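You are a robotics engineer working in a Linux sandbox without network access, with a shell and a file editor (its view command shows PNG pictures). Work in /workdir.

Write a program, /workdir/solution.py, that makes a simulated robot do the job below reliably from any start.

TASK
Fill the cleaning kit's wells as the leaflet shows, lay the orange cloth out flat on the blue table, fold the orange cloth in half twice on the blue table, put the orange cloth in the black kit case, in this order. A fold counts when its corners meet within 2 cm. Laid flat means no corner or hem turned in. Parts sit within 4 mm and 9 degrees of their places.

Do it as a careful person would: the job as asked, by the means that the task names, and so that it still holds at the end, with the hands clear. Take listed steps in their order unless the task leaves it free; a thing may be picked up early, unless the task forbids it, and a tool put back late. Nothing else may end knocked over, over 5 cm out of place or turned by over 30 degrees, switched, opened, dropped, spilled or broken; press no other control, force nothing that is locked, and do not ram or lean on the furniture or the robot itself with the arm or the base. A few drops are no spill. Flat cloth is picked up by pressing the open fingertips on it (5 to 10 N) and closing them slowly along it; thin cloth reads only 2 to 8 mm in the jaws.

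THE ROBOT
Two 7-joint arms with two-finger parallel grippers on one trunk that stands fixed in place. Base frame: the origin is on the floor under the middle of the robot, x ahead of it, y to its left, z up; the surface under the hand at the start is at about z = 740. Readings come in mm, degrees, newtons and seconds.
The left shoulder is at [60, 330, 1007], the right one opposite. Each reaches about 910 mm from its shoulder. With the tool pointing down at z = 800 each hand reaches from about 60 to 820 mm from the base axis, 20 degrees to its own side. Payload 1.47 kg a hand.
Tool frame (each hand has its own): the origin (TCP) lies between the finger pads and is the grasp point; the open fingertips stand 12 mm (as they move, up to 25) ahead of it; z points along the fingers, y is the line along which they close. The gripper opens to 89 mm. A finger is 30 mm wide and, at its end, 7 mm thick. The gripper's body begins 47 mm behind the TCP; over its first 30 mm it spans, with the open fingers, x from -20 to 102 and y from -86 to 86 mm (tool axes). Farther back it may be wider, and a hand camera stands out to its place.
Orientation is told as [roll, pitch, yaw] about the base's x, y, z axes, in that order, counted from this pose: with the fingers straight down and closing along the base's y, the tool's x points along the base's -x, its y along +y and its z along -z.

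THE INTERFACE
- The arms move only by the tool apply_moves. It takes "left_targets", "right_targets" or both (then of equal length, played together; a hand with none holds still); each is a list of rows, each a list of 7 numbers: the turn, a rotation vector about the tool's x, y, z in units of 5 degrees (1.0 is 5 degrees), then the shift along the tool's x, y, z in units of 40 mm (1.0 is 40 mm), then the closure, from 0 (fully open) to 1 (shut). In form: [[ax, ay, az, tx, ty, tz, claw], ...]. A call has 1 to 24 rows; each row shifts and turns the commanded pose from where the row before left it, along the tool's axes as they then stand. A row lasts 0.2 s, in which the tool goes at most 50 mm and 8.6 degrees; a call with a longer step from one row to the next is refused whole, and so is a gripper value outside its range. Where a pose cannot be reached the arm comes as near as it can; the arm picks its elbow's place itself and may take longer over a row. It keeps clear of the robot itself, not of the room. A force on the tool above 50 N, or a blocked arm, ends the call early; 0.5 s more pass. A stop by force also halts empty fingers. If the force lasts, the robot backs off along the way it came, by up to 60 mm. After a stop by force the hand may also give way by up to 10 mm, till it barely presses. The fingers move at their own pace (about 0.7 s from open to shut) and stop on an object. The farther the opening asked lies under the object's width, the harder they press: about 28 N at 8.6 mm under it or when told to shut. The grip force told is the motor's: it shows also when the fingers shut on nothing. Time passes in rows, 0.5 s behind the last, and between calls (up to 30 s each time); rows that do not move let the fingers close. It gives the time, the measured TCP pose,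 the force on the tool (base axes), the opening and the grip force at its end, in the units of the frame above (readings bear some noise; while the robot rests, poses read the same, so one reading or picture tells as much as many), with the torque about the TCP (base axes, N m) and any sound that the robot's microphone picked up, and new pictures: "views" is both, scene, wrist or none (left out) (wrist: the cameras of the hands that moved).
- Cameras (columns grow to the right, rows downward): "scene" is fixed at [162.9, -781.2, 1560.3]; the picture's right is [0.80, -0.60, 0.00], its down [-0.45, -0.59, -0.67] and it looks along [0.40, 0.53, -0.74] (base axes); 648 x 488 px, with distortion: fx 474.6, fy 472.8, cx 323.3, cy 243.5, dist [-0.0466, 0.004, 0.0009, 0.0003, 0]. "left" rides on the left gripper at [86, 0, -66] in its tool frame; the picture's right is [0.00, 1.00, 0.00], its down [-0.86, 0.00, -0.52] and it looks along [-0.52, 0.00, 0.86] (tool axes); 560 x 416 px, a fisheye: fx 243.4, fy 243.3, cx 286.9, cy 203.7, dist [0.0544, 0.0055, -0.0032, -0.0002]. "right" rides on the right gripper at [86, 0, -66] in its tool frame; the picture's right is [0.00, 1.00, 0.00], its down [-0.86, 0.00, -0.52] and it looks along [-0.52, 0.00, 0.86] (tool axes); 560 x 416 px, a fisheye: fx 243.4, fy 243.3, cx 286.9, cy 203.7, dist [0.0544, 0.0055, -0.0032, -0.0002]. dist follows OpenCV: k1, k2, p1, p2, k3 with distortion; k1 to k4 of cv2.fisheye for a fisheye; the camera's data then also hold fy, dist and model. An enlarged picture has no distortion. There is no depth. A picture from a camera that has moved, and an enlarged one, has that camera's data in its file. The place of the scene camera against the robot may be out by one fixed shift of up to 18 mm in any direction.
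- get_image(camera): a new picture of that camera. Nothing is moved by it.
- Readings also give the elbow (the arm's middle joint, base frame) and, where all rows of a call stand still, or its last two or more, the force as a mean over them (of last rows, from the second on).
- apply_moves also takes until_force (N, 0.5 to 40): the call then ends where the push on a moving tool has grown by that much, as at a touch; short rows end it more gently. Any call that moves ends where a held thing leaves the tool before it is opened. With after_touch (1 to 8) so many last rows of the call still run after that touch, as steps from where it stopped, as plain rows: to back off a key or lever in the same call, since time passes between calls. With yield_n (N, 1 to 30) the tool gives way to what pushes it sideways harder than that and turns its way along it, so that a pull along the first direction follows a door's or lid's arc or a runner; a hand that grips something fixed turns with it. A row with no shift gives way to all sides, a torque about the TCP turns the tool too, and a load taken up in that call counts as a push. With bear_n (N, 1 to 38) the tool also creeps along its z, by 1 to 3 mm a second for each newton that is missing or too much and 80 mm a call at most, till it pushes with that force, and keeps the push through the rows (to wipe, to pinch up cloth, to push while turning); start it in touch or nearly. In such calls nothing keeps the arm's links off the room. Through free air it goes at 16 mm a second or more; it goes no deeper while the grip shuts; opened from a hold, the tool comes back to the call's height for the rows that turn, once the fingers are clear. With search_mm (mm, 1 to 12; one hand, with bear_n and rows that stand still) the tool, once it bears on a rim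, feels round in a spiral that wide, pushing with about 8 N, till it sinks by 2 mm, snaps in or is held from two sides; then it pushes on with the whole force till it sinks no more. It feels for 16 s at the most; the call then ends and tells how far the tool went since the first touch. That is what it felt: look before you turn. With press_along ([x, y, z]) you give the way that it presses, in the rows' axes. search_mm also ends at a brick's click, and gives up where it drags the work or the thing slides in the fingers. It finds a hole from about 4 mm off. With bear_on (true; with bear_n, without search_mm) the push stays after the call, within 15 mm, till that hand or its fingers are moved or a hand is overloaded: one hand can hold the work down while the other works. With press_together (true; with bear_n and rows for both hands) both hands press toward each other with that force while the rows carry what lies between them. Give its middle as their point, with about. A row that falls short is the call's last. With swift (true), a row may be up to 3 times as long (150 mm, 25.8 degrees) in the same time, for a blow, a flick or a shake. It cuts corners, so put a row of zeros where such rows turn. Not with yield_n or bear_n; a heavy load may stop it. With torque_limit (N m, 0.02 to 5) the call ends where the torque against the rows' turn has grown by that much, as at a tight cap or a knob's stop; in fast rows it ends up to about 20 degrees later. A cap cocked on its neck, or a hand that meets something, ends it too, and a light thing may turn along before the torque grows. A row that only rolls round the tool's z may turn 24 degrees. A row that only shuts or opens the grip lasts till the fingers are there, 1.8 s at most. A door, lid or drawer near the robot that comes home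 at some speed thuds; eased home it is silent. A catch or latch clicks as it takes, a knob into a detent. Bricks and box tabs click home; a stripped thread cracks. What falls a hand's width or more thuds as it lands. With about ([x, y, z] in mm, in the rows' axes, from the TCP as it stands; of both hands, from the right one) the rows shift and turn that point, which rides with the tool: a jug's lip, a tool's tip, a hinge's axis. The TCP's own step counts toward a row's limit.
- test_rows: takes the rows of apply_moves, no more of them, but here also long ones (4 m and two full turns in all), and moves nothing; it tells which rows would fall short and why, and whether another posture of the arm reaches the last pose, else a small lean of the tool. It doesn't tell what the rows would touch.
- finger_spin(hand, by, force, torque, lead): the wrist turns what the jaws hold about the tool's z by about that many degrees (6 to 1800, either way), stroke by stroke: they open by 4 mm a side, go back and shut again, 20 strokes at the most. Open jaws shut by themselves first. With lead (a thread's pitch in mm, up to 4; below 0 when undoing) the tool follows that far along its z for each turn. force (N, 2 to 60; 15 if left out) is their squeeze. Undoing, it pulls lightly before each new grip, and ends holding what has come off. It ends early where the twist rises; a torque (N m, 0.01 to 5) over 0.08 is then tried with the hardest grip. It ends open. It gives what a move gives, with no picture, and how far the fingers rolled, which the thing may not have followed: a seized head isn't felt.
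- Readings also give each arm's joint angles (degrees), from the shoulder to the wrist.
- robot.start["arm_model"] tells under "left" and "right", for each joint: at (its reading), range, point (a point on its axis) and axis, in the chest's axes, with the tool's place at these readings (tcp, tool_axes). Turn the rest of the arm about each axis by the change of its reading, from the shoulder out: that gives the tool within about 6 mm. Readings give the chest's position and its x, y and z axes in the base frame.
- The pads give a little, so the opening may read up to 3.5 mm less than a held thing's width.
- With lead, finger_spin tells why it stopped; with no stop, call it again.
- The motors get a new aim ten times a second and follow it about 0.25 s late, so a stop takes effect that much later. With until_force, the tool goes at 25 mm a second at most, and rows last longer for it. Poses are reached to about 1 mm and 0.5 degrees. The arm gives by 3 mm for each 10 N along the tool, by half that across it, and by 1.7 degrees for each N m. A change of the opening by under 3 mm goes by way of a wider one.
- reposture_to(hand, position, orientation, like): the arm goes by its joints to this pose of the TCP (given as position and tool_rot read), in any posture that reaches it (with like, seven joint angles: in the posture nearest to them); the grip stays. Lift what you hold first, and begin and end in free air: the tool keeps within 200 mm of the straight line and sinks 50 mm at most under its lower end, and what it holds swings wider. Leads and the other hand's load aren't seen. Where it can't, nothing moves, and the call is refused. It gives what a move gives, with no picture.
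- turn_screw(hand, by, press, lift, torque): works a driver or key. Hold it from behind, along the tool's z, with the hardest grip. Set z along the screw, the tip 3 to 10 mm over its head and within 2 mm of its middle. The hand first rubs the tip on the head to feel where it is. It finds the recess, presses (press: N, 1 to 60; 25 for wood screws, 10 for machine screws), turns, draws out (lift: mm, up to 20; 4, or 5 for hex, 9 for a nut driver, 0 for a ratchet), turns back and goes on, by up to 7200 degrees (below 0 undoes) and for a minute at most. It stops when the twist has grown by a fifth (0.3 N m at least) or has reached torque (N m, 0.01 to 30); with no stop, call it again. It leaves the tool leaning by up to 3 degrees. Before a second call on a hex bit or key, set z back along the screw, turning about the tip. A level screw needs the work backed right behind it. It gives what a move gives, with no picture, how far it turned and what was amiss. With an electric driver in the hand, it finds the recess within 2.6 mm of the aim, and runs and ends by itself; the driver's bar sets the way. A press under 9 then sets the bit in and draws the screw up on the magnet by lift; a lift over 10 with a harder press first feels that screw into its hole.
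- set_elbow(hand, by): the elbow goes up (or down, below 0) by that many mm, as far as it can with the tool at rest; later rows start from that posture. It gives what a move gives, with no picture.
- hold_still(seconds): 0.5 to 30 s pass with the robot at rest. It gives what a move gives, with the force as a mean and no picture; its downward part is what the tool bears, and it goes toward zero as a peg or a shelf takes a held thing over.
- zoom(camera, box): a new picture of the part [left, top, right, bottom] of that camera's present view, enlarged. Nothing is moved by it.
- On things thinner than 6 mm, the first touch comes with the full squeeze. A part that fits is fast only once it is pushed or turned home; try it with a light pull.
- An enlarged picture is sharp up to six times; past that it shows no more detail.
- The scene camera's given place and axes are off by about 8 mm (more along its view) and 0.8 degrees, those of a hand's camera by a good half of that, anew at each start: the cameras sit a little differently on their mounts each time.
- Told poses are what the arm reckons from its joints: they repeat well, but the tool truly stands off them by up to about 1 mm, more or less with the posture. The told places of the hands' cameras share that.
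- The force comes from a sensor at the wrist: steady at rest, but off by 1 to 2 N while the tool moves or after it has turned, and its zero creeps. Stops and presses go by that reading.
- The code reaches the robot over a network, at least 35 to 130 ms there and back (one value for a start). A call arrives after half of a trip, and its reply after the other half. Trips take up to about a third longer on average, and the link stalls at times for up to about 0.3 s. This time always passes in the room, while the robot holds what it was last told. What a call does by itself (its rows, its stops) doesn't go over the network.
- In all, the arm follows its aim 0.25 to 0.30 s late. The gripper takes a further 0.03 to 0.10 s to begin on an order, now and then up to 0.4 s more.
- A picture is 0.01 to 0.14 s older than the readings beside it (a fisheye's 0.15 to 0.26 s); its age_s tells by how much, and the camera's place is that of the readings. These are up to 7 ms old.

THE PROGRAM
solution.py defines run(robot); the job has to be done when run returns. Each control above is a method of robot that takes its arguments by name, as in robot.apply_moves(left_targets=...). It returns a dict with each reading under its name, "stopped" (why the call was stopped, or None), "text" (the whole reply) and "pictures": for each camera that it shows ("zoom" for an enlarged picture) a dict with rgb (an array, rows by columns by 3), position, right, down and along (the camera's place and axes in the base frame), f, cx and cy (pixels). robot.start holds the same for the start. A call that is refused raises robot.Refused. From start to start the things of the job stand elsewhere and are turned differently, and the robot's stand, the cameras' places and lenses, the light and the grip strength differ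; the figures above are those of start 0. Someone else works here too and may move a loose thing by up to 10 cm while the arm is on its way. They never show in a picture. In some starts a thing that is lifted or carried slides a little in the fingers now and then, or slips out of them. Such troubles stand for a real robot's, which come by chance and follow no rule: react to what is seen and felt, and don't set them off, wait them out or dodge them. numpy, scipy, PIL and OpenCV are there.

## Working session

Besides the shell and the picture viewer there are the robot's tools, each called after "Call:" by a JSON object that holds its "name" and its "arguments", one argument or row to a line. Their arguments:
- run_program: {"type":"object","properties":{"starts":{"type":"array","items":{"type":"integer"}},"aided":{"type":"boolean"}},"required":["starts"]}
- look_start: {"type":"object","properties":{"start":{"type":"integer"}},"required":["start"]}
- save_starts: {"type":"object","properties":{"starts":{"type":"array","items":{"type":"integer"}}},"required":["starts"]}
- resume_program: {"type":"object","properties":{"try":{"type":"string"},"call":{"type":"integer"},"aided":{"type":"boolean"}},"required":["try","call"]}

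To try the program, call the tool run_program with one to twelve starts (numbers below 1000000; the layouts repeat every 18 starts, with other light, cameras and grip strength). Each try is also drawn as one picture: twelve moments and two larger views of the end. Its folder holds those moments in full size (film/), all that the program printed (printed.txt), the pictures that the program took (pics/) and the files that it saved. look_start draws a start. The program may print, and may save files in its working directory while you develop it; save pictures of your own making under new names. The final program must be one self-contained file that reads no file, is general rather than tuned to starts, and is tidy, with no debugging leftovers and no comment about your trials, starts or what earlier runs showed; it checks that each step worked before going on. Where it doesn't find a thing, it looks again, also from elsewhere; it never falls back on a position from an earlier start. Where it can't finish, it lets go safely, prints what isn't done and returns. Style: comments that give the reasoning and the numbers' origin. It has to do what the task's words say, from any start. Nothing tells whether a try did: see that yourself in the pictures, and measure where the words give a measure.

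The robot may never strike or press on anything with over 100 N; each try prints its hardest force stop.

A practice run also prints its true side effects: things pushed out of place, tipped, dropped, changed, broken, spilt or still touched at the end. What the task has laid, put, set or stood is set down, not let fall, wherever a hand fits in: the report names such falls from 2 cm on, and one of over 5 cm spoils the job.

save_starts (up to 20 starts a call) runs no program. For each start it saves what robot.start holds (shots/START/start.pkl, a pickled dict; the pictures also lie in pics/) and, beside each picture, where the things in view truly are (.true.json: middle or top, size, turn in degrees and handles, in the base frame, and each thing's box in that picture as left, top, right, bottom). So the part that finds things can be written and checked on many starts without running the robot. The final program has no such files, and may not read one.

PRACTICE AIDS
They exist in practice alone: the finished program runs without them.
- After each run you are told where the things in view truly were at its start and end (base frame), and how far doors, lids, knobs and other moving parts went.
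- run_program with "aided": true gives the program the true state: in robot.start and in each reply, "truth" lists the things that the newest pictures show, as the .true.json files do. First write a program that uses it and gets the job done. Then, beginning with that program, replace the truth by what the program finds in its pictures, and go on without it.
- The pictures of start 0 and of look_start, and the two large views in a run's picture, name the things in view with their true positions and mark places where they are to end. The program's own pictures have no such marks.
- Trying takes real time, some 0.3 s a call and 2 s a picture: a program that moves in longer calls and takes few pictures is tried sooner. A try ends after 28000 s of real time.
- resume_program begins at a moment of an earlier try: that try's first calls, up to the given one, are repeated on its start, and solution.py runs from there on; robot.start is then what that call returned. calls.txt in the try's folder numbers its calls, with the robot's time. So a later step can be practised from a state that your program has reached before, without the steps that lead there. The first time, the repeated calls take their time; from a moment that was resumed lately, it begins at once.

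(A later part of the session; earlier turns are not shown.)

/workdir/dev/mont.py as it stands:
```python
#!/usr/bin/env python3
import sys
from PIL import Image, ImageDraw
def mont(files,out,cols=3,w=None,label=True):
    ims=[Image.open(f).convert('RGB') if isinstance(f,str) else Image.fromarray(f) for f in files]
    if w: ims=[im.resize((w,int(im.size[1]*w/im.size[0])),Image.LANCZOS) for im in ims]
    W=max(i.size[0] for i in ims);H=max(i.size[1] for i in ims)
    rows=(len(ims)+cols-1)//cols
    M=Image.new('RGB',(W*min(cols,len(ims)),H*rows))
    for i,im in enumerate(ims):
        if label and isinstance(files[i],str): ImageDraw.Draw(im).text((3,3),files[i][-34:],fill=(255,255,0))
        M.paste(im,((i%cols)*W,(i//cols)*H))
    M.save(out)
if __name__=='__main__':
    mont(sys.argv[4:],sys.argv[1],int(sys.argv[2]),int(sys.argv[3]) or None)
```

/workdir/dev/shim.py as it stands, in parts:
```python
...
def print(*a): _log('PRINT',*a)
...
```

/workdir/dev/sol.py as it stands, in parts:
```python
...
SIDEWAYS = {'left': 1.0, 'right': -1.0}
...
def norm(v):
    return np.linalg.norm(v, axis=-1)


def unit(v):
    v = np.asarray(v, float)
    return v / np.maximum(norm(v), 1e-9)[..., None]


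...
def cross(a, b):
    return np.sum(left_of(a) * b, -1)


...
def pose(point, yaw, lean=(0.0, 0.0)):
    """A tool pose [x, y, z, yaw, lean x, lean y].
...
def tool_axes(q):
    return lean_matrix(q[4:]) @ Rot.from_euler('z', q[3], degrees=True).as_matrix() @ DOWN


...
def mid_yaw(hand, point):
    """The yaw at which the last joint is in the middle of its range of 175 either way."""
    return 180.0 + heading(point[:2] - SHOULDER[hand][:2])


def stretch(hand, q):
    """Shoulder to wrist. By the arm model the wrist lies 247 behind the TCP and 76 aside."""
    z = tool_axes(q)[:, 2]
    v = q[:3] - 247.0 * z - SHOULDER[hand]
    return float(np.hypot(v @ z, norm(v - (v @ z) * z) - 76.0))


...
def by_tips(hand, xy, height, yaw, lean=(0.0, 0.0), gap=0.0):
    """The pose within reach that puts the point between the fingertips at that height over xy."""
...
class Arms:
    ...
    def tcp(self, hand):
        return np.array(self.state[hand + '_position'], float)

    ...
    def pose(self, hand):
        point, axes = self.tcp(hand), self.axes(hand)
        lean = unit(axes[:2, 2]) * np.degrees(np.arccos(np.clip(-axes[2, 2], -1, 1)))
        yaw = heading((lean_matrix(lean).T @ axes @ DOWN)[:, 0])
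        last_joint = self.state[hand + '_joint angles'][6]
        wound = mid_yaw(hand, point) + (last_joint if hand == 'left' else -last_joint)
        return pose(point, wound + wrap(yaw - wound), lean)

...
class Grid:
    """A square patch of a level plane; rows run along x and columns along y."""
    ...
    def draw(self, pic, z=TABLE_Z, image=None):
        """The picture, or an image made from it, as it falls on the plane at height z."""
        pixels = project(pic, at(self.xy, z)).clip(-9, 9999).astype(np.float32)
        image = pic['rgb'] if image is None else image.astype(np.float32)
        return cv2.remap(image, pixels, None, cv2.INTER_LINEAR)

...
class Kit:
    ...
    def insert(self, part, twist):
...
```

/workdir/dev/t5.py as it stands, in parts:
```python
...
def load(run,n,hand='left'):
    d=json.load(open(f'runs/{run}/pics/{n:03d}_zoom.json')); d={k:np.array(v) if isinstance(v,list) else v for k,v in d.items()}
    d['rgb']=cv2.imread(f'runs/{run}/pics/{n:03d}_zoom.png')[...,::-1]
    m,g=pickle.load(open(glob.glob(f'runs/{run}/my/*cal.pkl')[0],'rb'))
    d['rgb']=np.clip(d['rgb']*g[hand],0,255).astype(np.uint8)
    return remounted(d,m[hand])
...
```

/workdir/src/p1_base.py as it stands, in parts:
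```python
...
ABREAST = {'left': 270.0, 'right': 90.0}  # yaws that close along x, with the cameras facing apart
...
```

View /workdir/pics/a.png

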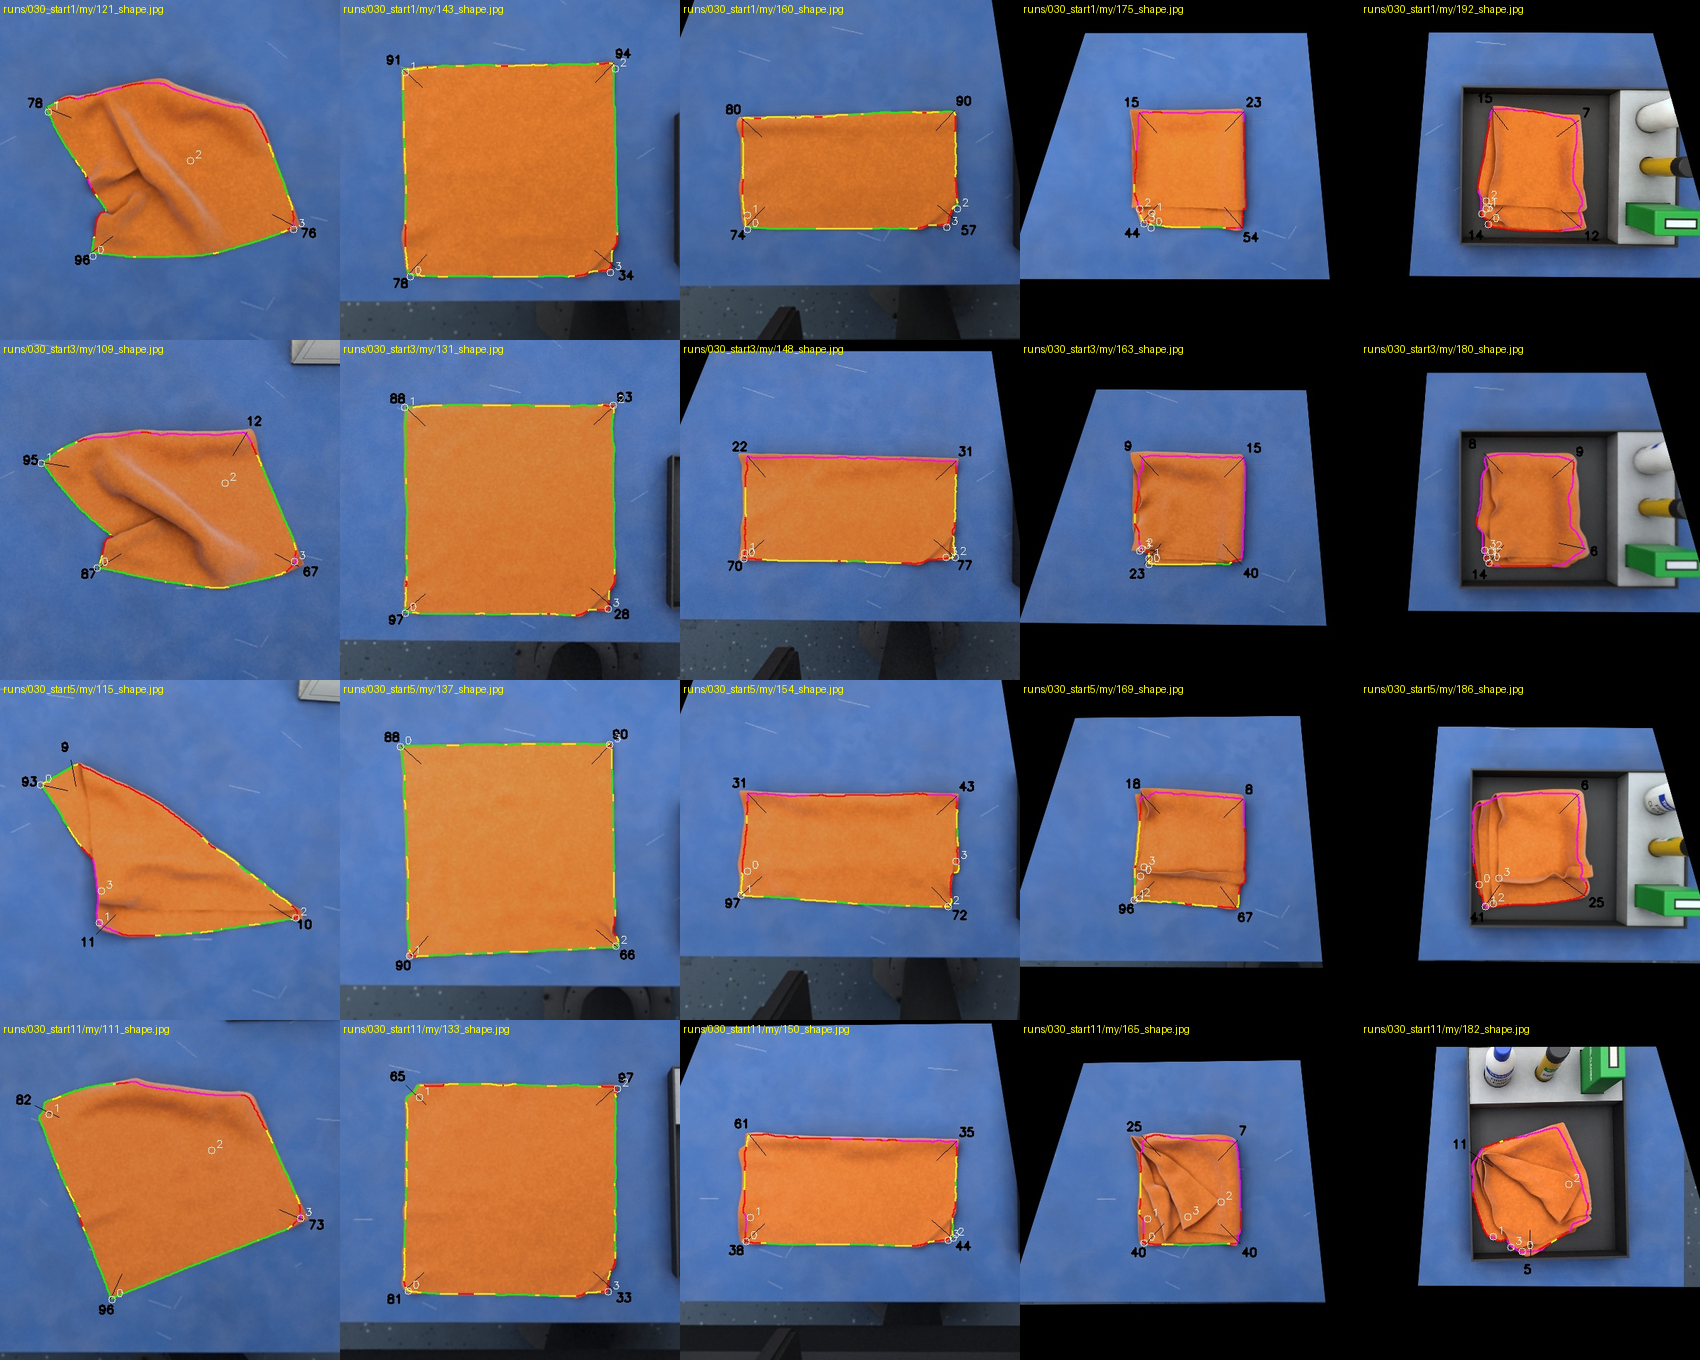

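```bash
cd /workdir && python3 dev/mont.py pics/a.png 6 300 $(for s in 2 4 7 8 12; do ls runs/030_start$s/my/*shape.jpg | head -6; done)
```

```text
(no output)
```

View /workdir/pics/a.png

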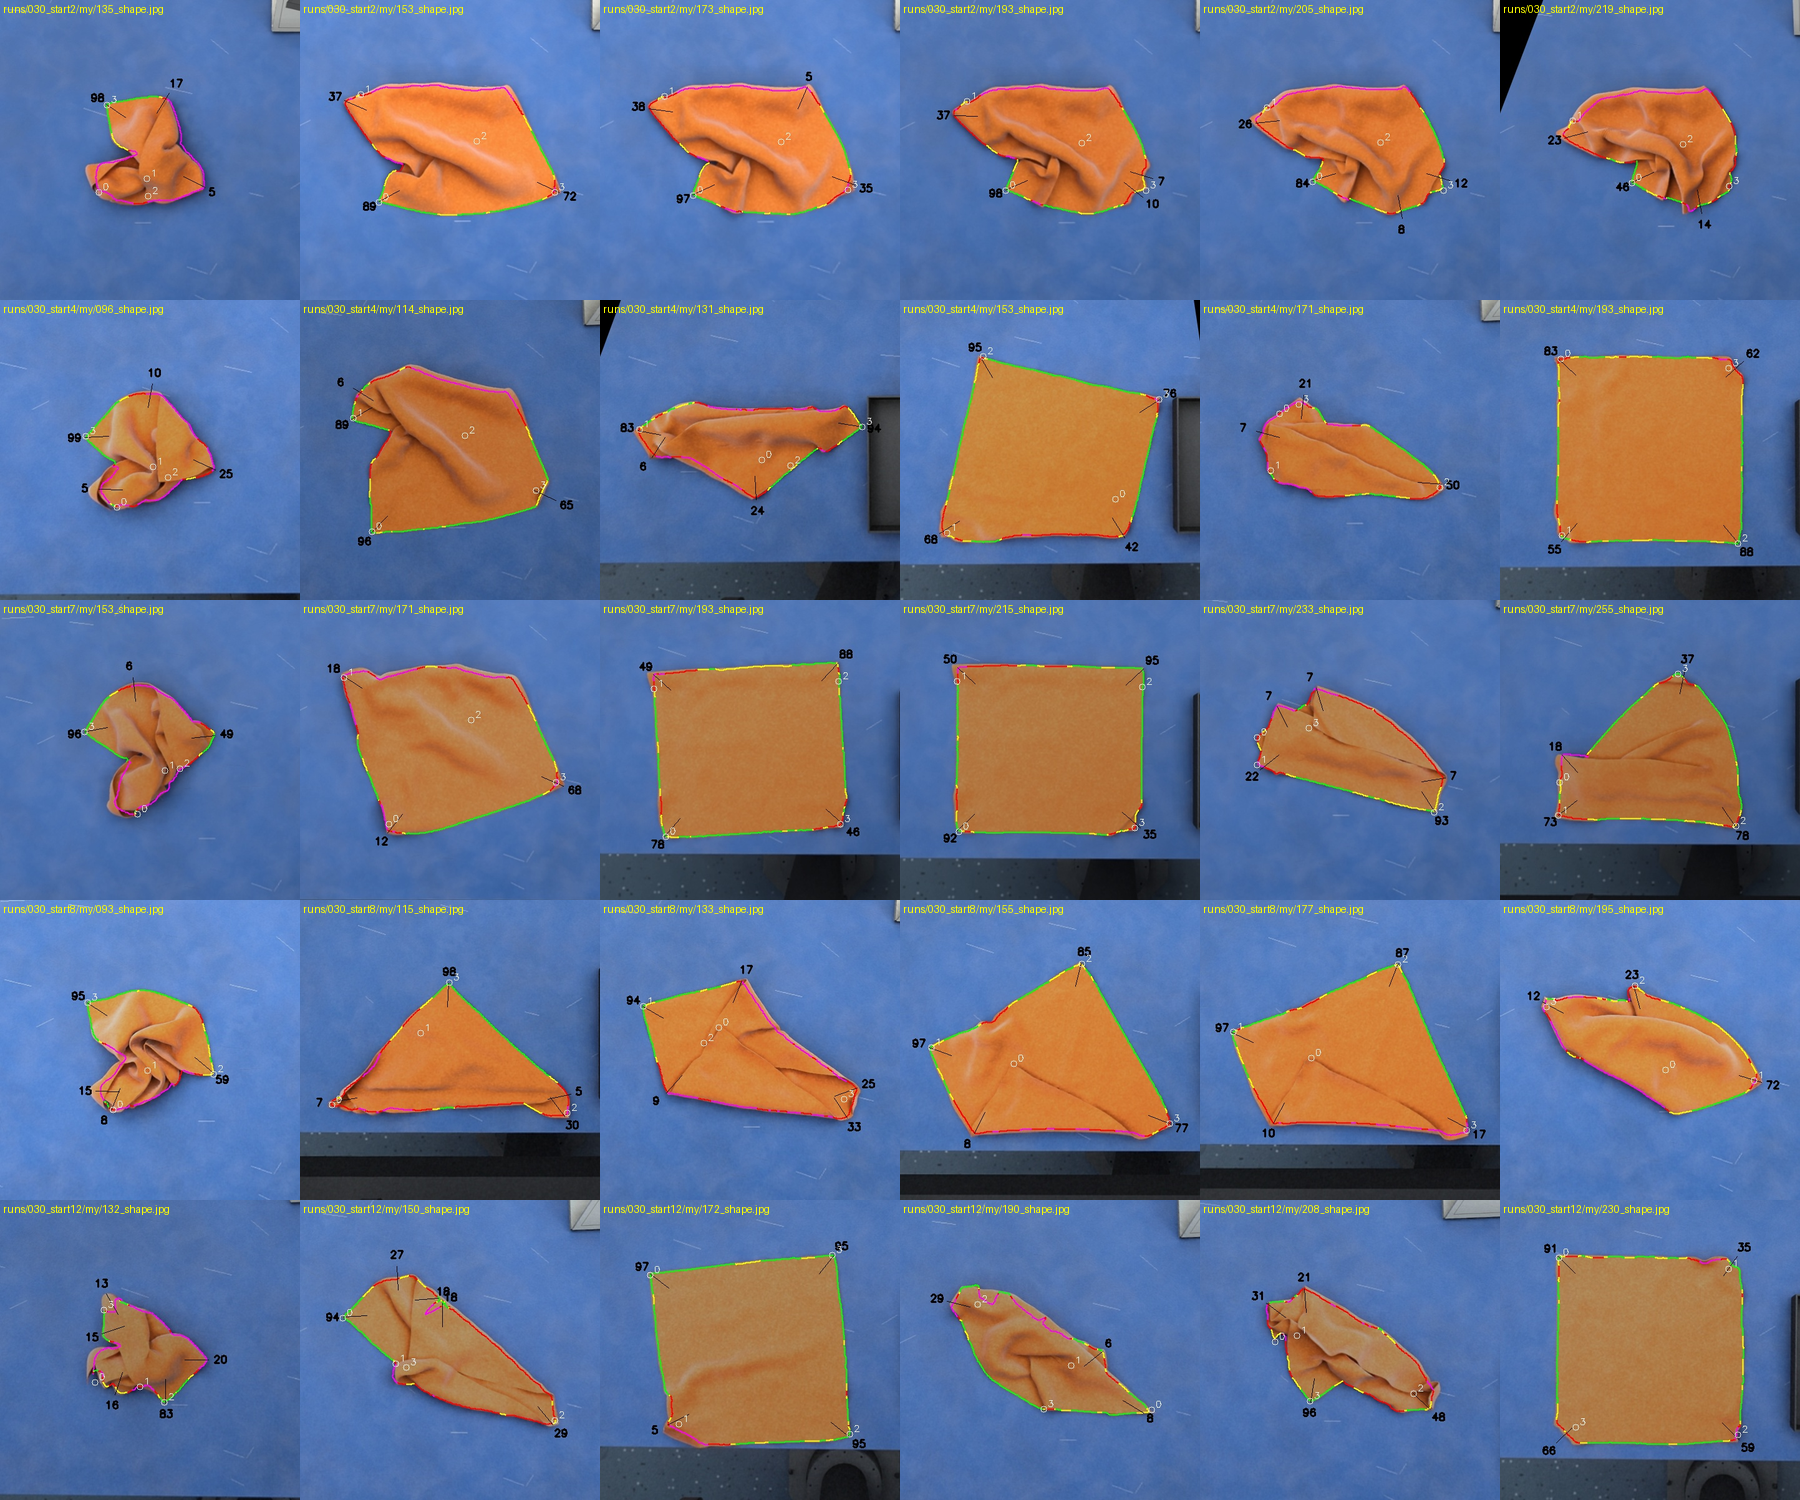

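View /workdir/runs/030_start9/film.png

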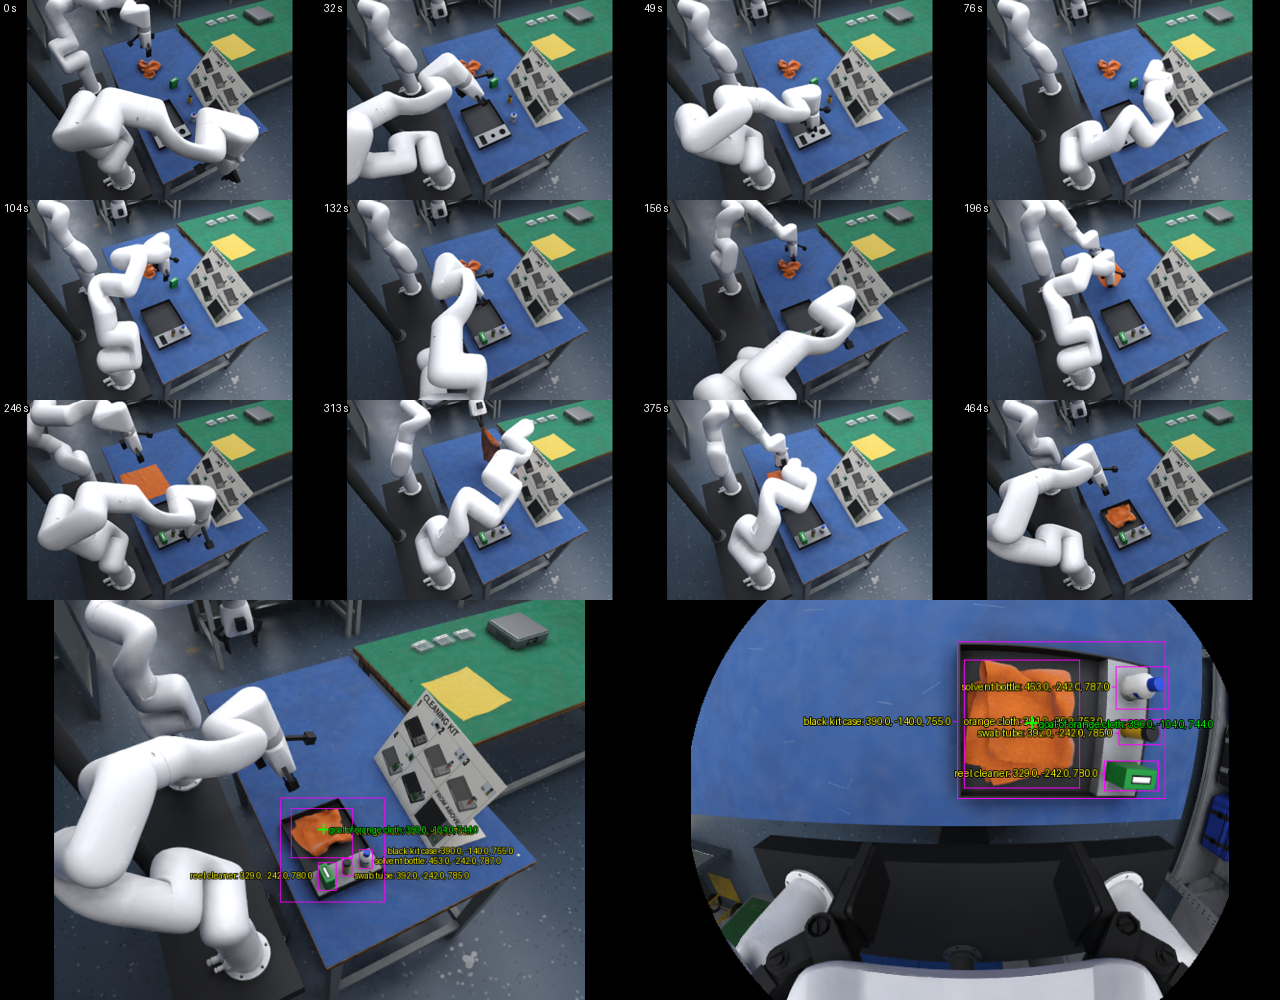

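```bash
cd /workdir
cat > dev/t6.py <<'E'
import sys,pickle,glob; sys.path.insert(0,'dev')
from sol import *
from mont import mont
ims=[]
for run in ('030_start9','030_start8','030_start1'):
    f=sorted(glob.glob(f'runs/{run}/my/*shape.pkl'))[-2]
    pics,c,half,t=pickle.load(open(f,'rb'))
    for p in pics[:2]:
        g=Grid((220,c[1]),150,0.6); im=np.ascontiguousarray(np.clip(g.draw(p)*1.8,0,255).astype(np.uint8)[::-1,::-1])
        for x in range(80,370,20):
            r=int((370-x)/0.6); cv2.line(im,(0,r),(30,r),(255,255,0),1); cv2.putText(im,str(x),(32,r+4),0,0.4,(255,255,0),1)
        cv2.putText(im,str(np.round(p['position'])),(100,20),0,0.5,(255,255,255),1); ims.append(im)
mont(ims,'pics/a.png',3,450)
E
python3 dev/t6.py
```

```text
(no output)
```

View /workdir/pics/a.png

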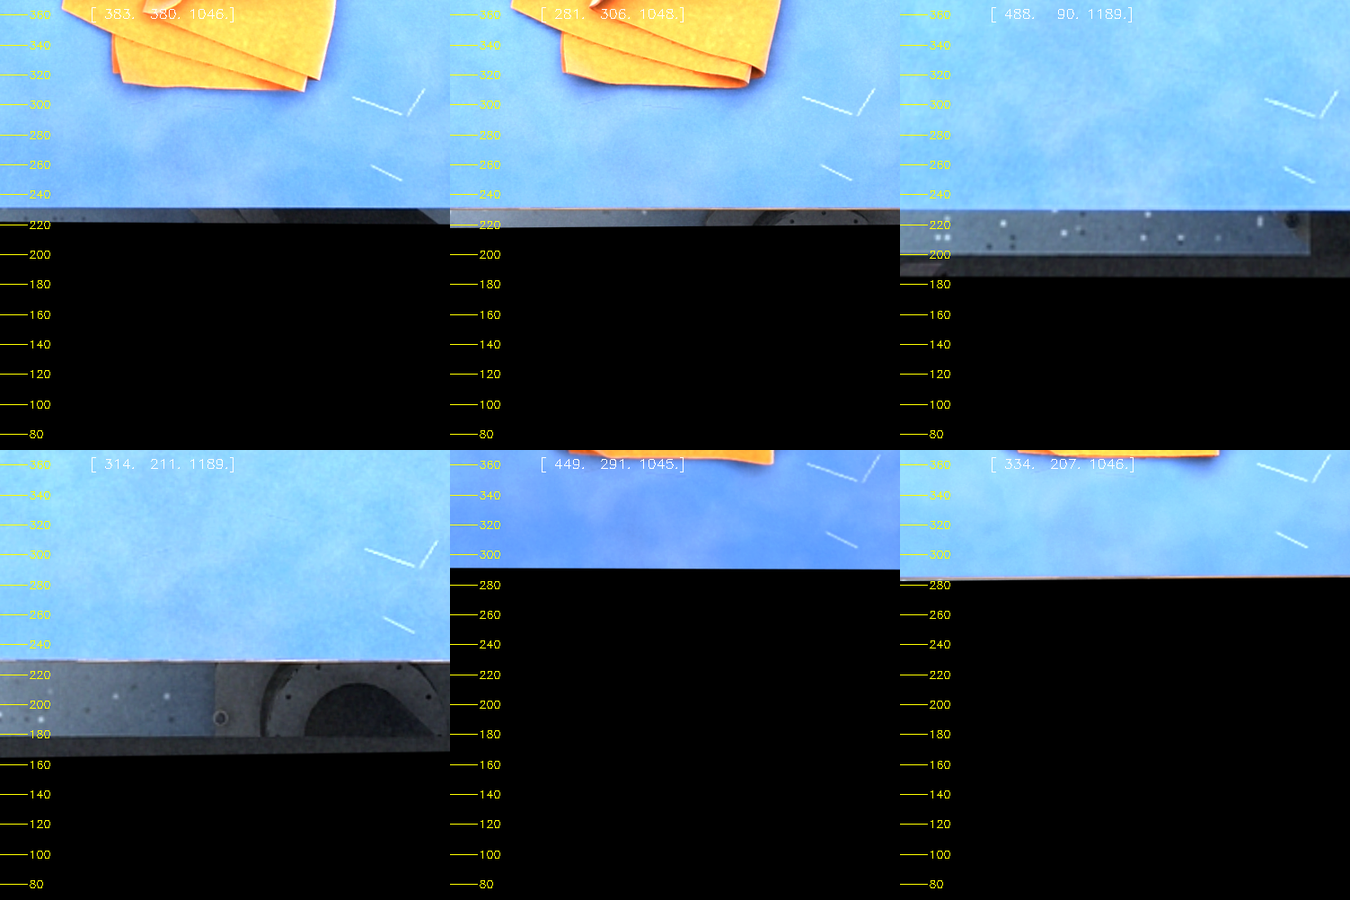

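```bash
cd /workdir
dev/L 030_start2 '^(15[3-9]|16[0-4]|19[3-9]|1(3[6-9]|40)) ' 330 | sed -E 's/\|(solv|swab|reel|black)[^|]*//g; s/, /,/g'; dev/L 030_start2 'insert' 200 | head -22 | sed -E 's/, /,/g; s/fill>insert//; s/stopped in row//'
```

```text
136 205.6 lay_by_one>pinch>travel  l[664,288,795][0,0,145] g55.4 F[0,-2,3]  
137 206.8 lay_flat>lay_by_one>pinch  l[661,289,772][0,0,146] g55.4 F[0,-2,3]  
138 209.0 lay_by_one>pinch>grip {'bear_n': 5} l[661,289,768][0,0,146] g55.4 F[0,-2,3]   |orange ([528,309,748,550,232,742,522,230,758,667,296,741],0.25)
139 212.0 lay_flat>lay_by_one>pinch {'bear_n': 7} l[647,267,766][0,0,146] g2.7 F[0,-1,6]   |orange ([528,309,748,550,232,742,522,230,758,647,267,741],0.24)
140 212.8 lay_by_one>pinch>grip  l[647,267,766][0,0,146] g2.7 F[0,-1,6]  
154 241.0 lay_by_two>pinch>travel  l[516,364,794][0,0,-152] g55.0 F[-1,-2,3] r[530,92,793][0,0,156] g55.0 F[0,0,0]  
155 242.3 lay_flat>lay_by_two>pinch  l[516,363,774][0,0,-152] g55.0 F[0,-2,3] r[530,92,772][0,0,156] g55.0 F[0,0,0]   |orange ([507,373,741,682,401,744,607,215,741,525,90,756],0.6)
156 244.5 lay_by_two>pinch>grip {'bear_n': 5} l[515,363,771][0,0,-152] g55.0 F[-1,-2,3] r[531,94,763][0,0,156] g55.4 F[0,0,5]   |orange ([507,373,741,682,401,744,607,215,741,526,90,756],0.6)
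157 247.4 lay_flat>lay_by_two>pinch {'bear_n': 7} l[528,338,767][0,0,-153] g0.0 F[-1,-1,8] r[543,118,766][0,0,156] g2.3 F[-1,-2,7]   |orange ([508,372,741,682,401,745,607,214,741,538,120,760],0.59)
158 248.2 lay_by_two>pinch>grip  l[529,338,767][0,0,-153] g0.0 F[-2,-1,7] r[543,118,766][0,0,156] g2.3 F[-1,-2,7]  
159 249.0 lay_flat>drop  r[543,118,766][0,0,156] g2.3 F[-1,-2,7]  
160 250.6 lay_flat>drop>grip  l[529,338,767][0,0,-153] g45.6 F[-1,-2,4] r[543,118,766][0,0,156] g46.4 F[0,0,0]   |orange ([520,352,741,680,401,745,607,214,741,532,109,759],0.56)
161 254.4 look>park>travel  r[401,-380,1018][0,0,90] g46.4 F[0,0,0]   |orange ([521,353,741,680,401,745,607,214,741,530,107,759],0.56)
162 257.0 look>views>travel  l[473,240,1106][0,13,-180] g88.9 F[-1,-1,3]   |orange ([521,355,741,680,401,745,607,214,741,530,107,759],0.57)
164 259.0 look>views>travel  l[326,120,1091][0,27,180] g88.9 F[-1,0,2]  
194 303.1 lay_by_one>pinch>travel  l[537,325,794][0,0,-157] g55.0 F[-1,-2,3]  
195 304.3 lay_flat>lay_by_one>pinch  l[536,327,773][0,0,-157] g55.0 F[-1,-2,3]  
196 306.4 lay_by_one>pinch>grip {'bear_n': 5} l[536,326,769][0,0,-157] g55.0 F[-1,-2,3]  
197 309.4 lay_flat>lay_by_one>pinch {'bear_n': 7} l[547,302,767][0,0,-158] g0.4 F[-1,-1,7]   |orange ([536,323,741,674,398,744,607,214,741,531,111,744],0.51)
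198 310.2 lay_by_one>pinch>grip  l[547,302,767][0,0,-158] g0.4 F[-1,-1,6]  
199 312.2 lay_flat>drop>grip  l[547,301,766][0,0,-158] g45.6 F[0,-2,6] r[398,-380,1015][0,0,90] g46.0 F[0,0,0]   |orange ([545,313,741,663,394,745,608,212,741,531,111,744],0.48)
32 44.4   r[464,-294,905][0,0,-180] g33.1 F[0,0,0][0.0,-0.02,-0.01]   |solven ([465,-294,866],-33.0,1)
34 46.5   r[552,-294,845][0,0,180] g33.1 F[0,0,0][0.07,0.07,0.0]   |solven ([552,-294,805],-34.0,1)
35 48.7  {'until_force': 4} r[551,-293,828][0,0,180] g33.1 F[0,0,0][-0.01,-0.02,0.0] [' 8 (right hand): touch']  |solven ([552,-294,788],-34.0,1)
36 50.1 >grip {'bear_n': 7} r[552,-293,828][0,0,180] g33.1 F[-3,0,6][0.0,0.1,0.0]  
37 50.9   r[551,-292,829][0,0,180] g33.1 F[0,0,-1][0.02,0.0,0.01]   |solven ([552,-292,790],-34.0,1)
38 52.0  {'until_force': 4} r[552,-292,827][0,0,180] g33.1 F[0,0,0][-0.02,-0.02,0.0] [' 3 (right hand): touch']  |solven ([552,-292,788],-34.0,1)
39 53.4 >grip {'bear_n': 7} r[552,-292,827][0,0,180] g33.1 F[-1,0,6][0.02,0.05,0.0]  
40 54.2   r[552,-292,829][0,0,-180] g33.1 F[0,0,0][-0.03,0.0,0.0]   |solven ([553,-292,790],-33.0,1)
41 55.3  {'until_force': 4} r[552,-292,827][0,0,-180] g33.1 F[0,0,0][0.0,-0.03,0.01] [' 3 (right hand): touch']  |solven ([553,-292,788],-33.0,1)
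42 56.7 >grip {'bear_n': 7} r[553,-292,827][0,0,-180] g33.1 F[-3,0,7][-0.04,0.13,0.0]  
43 57.4   r[553,-292,829][0,0,180] g33.1 F[-2,0,-1][-0.01,0.09,0.0]   |solven ([554,-293,789],-34.0,1)
44 58.6  {'until_force': 4} r[553,-292,827][0,0,180] g33.1 F[-1,0,0][-0.01,0.05,0.0] [' 3 (right hand): touch']  |solven ([554,-293,788],-34.0,1)
45 60.0 >grip {'bear_n': 7} r[553,-292,827][0,0,180] g33.1 F[-4,0,6][-0.03,0.11,0.0]  
46 60.7   r[554,-291,830][0,0,180] g33.1 F[-3,0,-1][-0.05,0.19,0.0]   |solven ([554,-291,790],-34.0,2)
47 61.9  {'until_force': 4} r[555,-291,828][0,0,180] g33.1 F[-1,0,0][0.04,0.02,0.0] [' 3 (right hand): touch']  |solven ([555,-291,788],-34.0,3)
48 63.3 >grip {'bear_n': 7} r[555,-291,828][0,0,180] g33.1 F[-6,0,7][0.04,0.22,0.0]   |solven ([555,-291,788],-34.0,4)
49 64.2   r[555,-292,830][0,0,180] g33.1 F[-3,0,0][0.06,0.19,0.01]   |solven ([555,-293,791],-34.0,3)
50 65.3  {'until_force': 4} r[556,-292,828][0,0,180] g33.1 F[-1,0,-1][-0.03,0.06,0.0] [' 3 (right hand): touch']  |solven ([555,-292,788],-34.0,4)
51 66.7 >grip {'bear_n': 7} r[556,-292,828][0,0,180] g33.1 F[-5,0,8][0.02,0.18,0.01]  
52 67.5   r[555,-291,830][0,0,-180] g33.1 F[0,0,-1][0.0,-0.01,0.0]   |solven ([555,-291,790],-34.0,4) |black  ([491,-190,755],-90.0,0)
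53 68.6  {'until_force': 4} r[556,-291,828][0,0,-180] g33.1 F[0,0,0][-0.02,0.01,0.01] [' 3 (right hand): touch']  |solven ([555,-292,789],-34.0,5)
54 70.0 >grip {'bear_n': 7} r[556,-291,828][0,0,-180] g33.1 F[-3,0,8][-0.04,0.12,-0.01]   |solven ([556,-291,789],-34.0,5)
```

```bash
cd /workdir
cat > dev/ik.py <<'E'
import sys,pickle; sys.path.insert(0,'/workdir/dev')
from sol import *
S=pickle.load(open('/workdir/shots/0/start.pkl','rb')); AM=S['arm_model']; CH=np.array([0,0,1006.9])
def joints(h): return AM[h]['joints']
def fk(h,th,chain=False):
    R=np.eye(3); t=np.zeros(3); pts=[];axs=[]
    for j,a in zip(joints(h),th):
        p=np.array(j['point']); ax=np.array(j['axis']); pts.append(R@p+t+CH); axs.append(R@ax)
        r=Rot.from_rotvec(unit(ax)*(a-j['at']),degrees=True).as_matrix(); t=t+R@(p-r@p); R=R@r
    out=R@np.array(AM[h]['tcp'])+t+CH, R@np.array(AM[h]['tool_axes']).T
    return out+(np.array(pts),np.array(axs)) if chain else out
def ik(h,q,th,n=30):
    th=np.array(th,float); lo,hi=np.array([j['range'] for j in joints(h)]).T; G=tool_axes(q)
    for _ in range(n):
        p,R,pts,axs=fk(h,th,True); e=np.r_[q[:3]-p,200*Rot.from_matrix(G@R.T).as_rotvec()]
        if norm(e)<0.3: break
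        J=np.vstack([np.cross(axs,p-pts).T,200*axs.T]); W=np.ones(7)
        for _ in range(2):
            d=W*(J.T@np.linalg.solve((J*W)@J.T+25*np.eye(6),e)); W=np.where(((th<=lo+.01)&(d<0))|((th>=hi-.01)&(d>0)),1e-6,W)
        th=np.clip(th+np.clip(np.degrees(d),-8,8),lo,hi)
    return th,norm(e)
def trace(h,qs,show=True):
    sign=-1 if h=='left' else 1; q0=pose([500,SIDEWAYS[h]*150+150,900],180); m=mid_yaw(h,q0)
    th,_=ik(h,q0,[sign*(m-180),-10,0,120,0,70,sign*(m-180)],200); out=[]
    for q in qs:
        worst=0
        for s in np.linspace(0,1,13)[1:]: th,e=ik(h,q0+(q-q0)*s,th); worst=max(worst,e)
        q0=q; out.append(worst)
        if show: print(' ',h[0],np.round(q).astype(int).tolist(),np.round(th).astype(int).tolist(),'err %.0f'%worst,'stretch %.0f'%stretch(h,q))
    return out
if __name__=='__main__':
    print([j['range'] for j in joints('left')],[j['range'] for j in joints('right')])
    print(np.round(fk('left',S['left_joint angles'])[1],2))
    for x0,py in((230,260),(230,320),(280,230),(380,130)):
        print(x0,py)
        for h,side in SIDEWAYS.items():
            trace(h,[by_tips(h,(x0+x,py+side*127),z,180-side*r,(0,-side*l)) for x,z,r,l in((-18,0,180,45),(122,100,90,65),(262,15,0,45))])
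E
python3 dev/ik.py
```

```text
Traceback (most recent call last):
  File "/workdir/dev/ik.py", line 32, in <module>
    print([j['range'] for j in joints('left')],[j['range'] for j in joints('right')])
                               ~~~~~~^^^^^^^^
  File "/workdir/dev/ik.py", line 4, in joints
    def joints(h): return AM[h]['joints']
                          ~~~~~^^^^^^^^^^
KeyError: 'joints'
```

```bash
cd /workdir && python3 -c "
import pickle; m=pickle.load(open('shots/0/start.pkl','rb'))['arm_model']; print(list(m)); print(m['left'])"
```

```text
['left', 'right']
{'at': [40.06, -10.67, -12.86, 120.44, -2.55, 70.0, -151.79], 'range': [[-175.0, 175.0], [-116.0, 118.0], [-175.0, 175.0], [-3.0, 181.0], [-175.0, 175.0], [-95.0, 178.0], [-175.0, 175.0]], 'point': [[60.0, 330.0, 0.0], [60.0, 330.0, 0.0], [18.5, 364.9, 287.9], [64.5, 341.5, 297.4], [372.9, 179.5, 252.9], [372.9, 179.5, 252.9], [439.8, 143.6, 155.9]], 'axis': [[0.0, 0.0, -1.0], [0.6435, 0.7654, 0.0], [0.1417, -0.1192, -0.9827], [0.46, 0.887, -0.0412], [-0.8275, 0.445, 0.3423], [0.4738, 0.8806, 0.0005], [0.0, -0.0006, 1.0]], 'slides': [False, False, False, False, False, False, False], 'tcp': [439.8, 143.6, 6.1], 'tool_axes': [[-1.0, 0.0013, 0.0], [0.0013, 1.0, 0.0006], [0.0, 0.0006, -1.0]]}
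```

```bash
cd /workdir && sed -i "s/def joints(h): return AM\[h\]\['joints'\]/def joints(h): return [{k:AM[h][k][i] for k in('at','range','point','axis')} for i in range(7)]/" dev/ik.py && python3 dev/ik.py
```

```text
[[-175.0, 175.0], [-116.0, 118.0], [-175.0, 175.0], [-3.0, 181.0], [-175.0, 175.0], [-95.0, 178.0], [-175.0, 175.0]] [[-175.0, 175.0], [-116.0, 118.0], [-175.0, 175.0], [-3.0, 181.0], [-175.0, 175.0], [-95.0, 178.0], [-175.0, 175.0]]
[[-1.  0.  0.]
 [ 0.  1. -0.]
 [-0. -0. -1.]]
230 260
  l [212, 404, 757, 0, 0, -45] [15, -116, -106, 154, -68, 111, -175] err 5 stretch 234
  l [352, 409, 850, 90, 0, -65] [52, -105, -95, 132, -40, 89, -82] err 0 stretch 366
  l [492, 404, 772, 180, 0, -45] [85, -78, -105, 118, -38, 62, 1] err 0 stretch 429
  r [212, 116, 757, 360, 0, 45] [8, 49, 55, 153, 8, -40, -148] err 0 stretch 277
  r [352, 111, 850, 270, 0, 65] [-32, 74, 80, 146, 23, -22, -104] err 0 stretch 310
  r [492, 116, 772, 180, 0, 45] [6, 44, 39, 111, 59, 14, -25] err 0 stretch 447
230 320
  l [212, 464, 757, 0, 0, -45] [23, -116, -98, 143, -65, 114, -175] err 17 stretch 288
  l [352, 469, 850, 90, 0, -65] [55, -100, -93, 121, -35, 94, -89] err 0 stretch 414
  l [492, 464, 772, 180, 0, -45] [85, -74, -108, 110, -32, 67, -8] err 0 stretch 463
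  r [212, 176, 757, 360, 0, 45] [30, 41, 37, 143, -5, -35, -123] err 0 stretch 329
  r [352, 171, 850, 270, 0, 65] [-17, 68, 70, 138, -2, -23, -74] err 0 stretch 353
  r [492, 176, 772, 180, 0, 45] [11, 50, 41, 104, 44, 9, -10] err 0 stretch 483
280 230
  l [262, 374, 757, 0, 0, -45] [30, -99, -107, 155, -64, 86, -175] err 0 stretch 237
  l [402, 379, 850, 90, 0, -65] [64, -89, -99, 131, -29, 73, -90] err 0 stretch 378
  l [542, 374, 772, 180, 0, -45] [102, -63, -116, 113, -16, 52, -11] err 0 stretch 459
  r [262, 86, 757, 360, 0, 45] [-6, 50, 58, 154, 5, -33, -155] err 0 stretch 273
  r [402, 81, 850, 270, 0, 65] [-38, 71, 80, 141, 29, -10, -110] err 0 stretch 329
  r [542, 86, 772, 180, 0, 45] [4, 45, 34, 106, 52, 21, -21] err 0 stretch 473
380 130
  l [362, 274, 757, 0, 0, -45] [-106, 64, 69, 155, -41, 36, -175] err 0 stretch 258
  l [502, 279, 850, 90, 0, -65] [-85, 61, 72, 126, 6, 51, -110] err 0 stretch 405
  l [642, 274, 772, 180, 0, -45] [-40, 52, 40, 96, 18, 50, -23] err 0 stretch 521
  r [362, -14, 757, 360, 0, 45] [-39, 52, 65, 153, 5, -12, -175] err 0 stretch 276
  r [502, -19, 850, 270, 0, 65] [-48, 56, 72, 129, 40, 19, -121] err 0 stretch 380
  r [642, -14, 772, 180, 0, 45] [-2, 50, 27, 92, 41, 37, -19] err 0 stretch 528
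```

```bash
cd /workdir && cat > dev/t7.py <<'E'
from ik import *
for x0,py,w in((230,260,127),(230,260,50),(380,200,127),(380,200,50)):
    print(x0,py)
    for h,side in SIDEWAYS.items():
        trace(h,[by_tips(h,(x0+x,py+side*w),z,ABREAST[h]-side*r,(0,-side*l)) for x,z,r,l in((-18,0,90,45),(122,100,0,60),(262,15,-80,45))])
print('wipe')
for h,side in SIDEWAYS.items(): trace(h,[by_tips(h,(230+x,260+side*135),z,ABREAST[h],(0,-side*35)) for x,z in((200,320),(-25,320),(-25,215))])
print('stow')
for x0,y in((230,150),(230,250),(380,200)):
    trace('right',[by_tips('right',(x0+x,yy),z,yaw,l) for x,yy,z,yaw,l in((-3,y,0,270,(45,0)),(160,-280,170,180,(0,0)),(160,-170,20,180,(0,-45)))])
E
python3 dev/t7.py
```

```text
230 260
  l [212, 404, 757, 180, 0, -45] [-14, 6, -39, 160, 33, 60, -83] err 0 stretch 234
  l [352, 408, 852, 270, 0, -60] [-7, 16, -39, 133, 44, 91, 17] err 0 stretch 355
  l [492, 404, 772, 350, 0, -45] [7, 36, -38, 116, 60, 80, 103] err 0 stretch 429
  r [212, 116, 757, 180, 0, 45] [47, 20, 20, 138, 146, 21, -80] err 0 stretch 277
  r [352, 112, 852, 90, 0, 60] [11, 16, 36, 135, 113, 34, 29] err 0 stretch 312
  r [492, 116, 772, 10, 0, 45] [19, 39, 24, 109, 73, 22, 138] err 0 stretch 447
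230 260
  l [212, 327, 757, 180, 0, -45] [-6, -5, -37, 172, 38, 52, -76] err 0 stretch 170
  l [352, 331, 852, 270, 0, -60] [-3, 6, -32, 145, 48, 81, 23] err 0 stretch 299
  l [492, 327, 772, 350, 0, -45] [9, 29, -29, 124, 61, 69, 107] err 0 stretch 394
  r [212, 193, 757, 180, 0, 45] [11, 69, 70, 135, 39, -44, -4] err 0 stretch 344
  r [352, 189, 852, 90, 0, 60] [-12, 90, 94, 123, 62, -39, 35] err 0 stretch 370
  r [492, 193, 772, 10, 0, 45] [9, 95, 97, 63, 99, -51, 56] err 0 stretch 494
380 200
  l [362, 344, 757, 180, 0, -45] [-11, 14, -15, 146, 53, 59, -71] err 0 stretch 290
  l [502, 348, 852, 270, 0, -60] [-9, 27, -20, 115, 57, 87, 31] err 0 stretch 431
  l [642, 344, 772, 350, 0, -45] [1, 50, -24, 86, 62, 79, 121] err 0 stretch 540
  r [362, 56, 757, 180, 0, 45] [7, 28, 39, 133, 107, 18, -65] err 0 stretch 315
  r [502, 52, 852, 90, 0, 60] [-6, 30, 37, 119, 80, 37, 45] err 0 stretch 403
  r [642, 56, 772, 10, 0, 45] [17, 52, 11, 83, 55, 41, 150] err 0 stretch 550
380 200
  l [362, 267, 757, 180, 0, -45] [-3, 11, -9, 152, 64, 53, -69] err 0 stretch 255
  l [502, 271, 852, 270, 0, -60] [-4, 22, -14, 123, 62, 79, 33] err 0 stretch 396
  l [642, 267, 772, 350, 0, -45] [6, 46, -19, 92, 63, 71, 124] err 0 stretch 520
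  r [362, 133, 757, 180, 0, 45] [-9, 67, 73, 125, 66, -24, -43] err 0 stretch 366
  r [502, 129, 852, 90, 0, 60] [-4, 41, 48, 111, 75, 23, 50] err 0 stretch 440
  r [642, 133, 772, 10, 0, 45] [24, 59, 11, 72, 52, 39, 159] err 0 stretch 582
wipe
  l [430, 409, 1080, 270, 0, -35] [-13, -9, -17, 111, 28, 95, 59] err 0 stretch 459
  l [205, 409, 1080, 270, 0, -35] [-24, -46, -23, 136, 12, 110, 55] err 0 stretch 359
  l [205, 409, 975, 270, 0, -35] [-26, -46, -26, 152, 8, 94, 48] err 0 stretch 281
  r [430, 111, 1080, 90, 0, 35] [42, 1, 0, 108, 33, 51, 116] err 0 stretch 474
  r [205, 111, 1080, 90, 0, 35] [50, -27, 15, 135, 32, 42, 137] err 0 stretch 357
  r [205, 111, 975, 90, 0, 35] [55, -19, 16, 146, 42, 24, 126] err 0 stretch 298
stow
  r [210, 150, 757, 270, 45, 0] [80, 31, 8, 119, -68, 54, 52] err 0 stretch 411
  r [390, -280, 935, 180, 0, 0] [46, -30, -34, 146, -19, 61, 25] err 0 stretch 311
  r [390, -153, 777, 180, 0, -45] [60, 27, -15, 122, -26, 68, 62] err 0 stretch 418
  r [210, 250, 757, 270, 45, 0] [85, 45, 5, 95, -61, 59, 41] err 0 stretch 510
  r [390, -280, 935, 180, 0, 0] [43, -29, -32, 146, -17, 61, 23] err 0 stretch 311
  r [390, -153, 777, 180, 0, -45] [57, 26, -12, 122, -27, 69, 63] err 0 stretch 418
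  r [360, 200, 757, 270, 45, 0] [75, 41, -5, 103, -68, 43, 37] err 0 stretch 477
  r [540, -280, 935, 180, 0, 0] [28, 5, -23, 117, 2, 58, 4] err 0 stretch 443
  r [540, -153, 777, 180, 0, -45] [50, 44, -18, 94, -25, 73, 47] err 0 stretch 527
```

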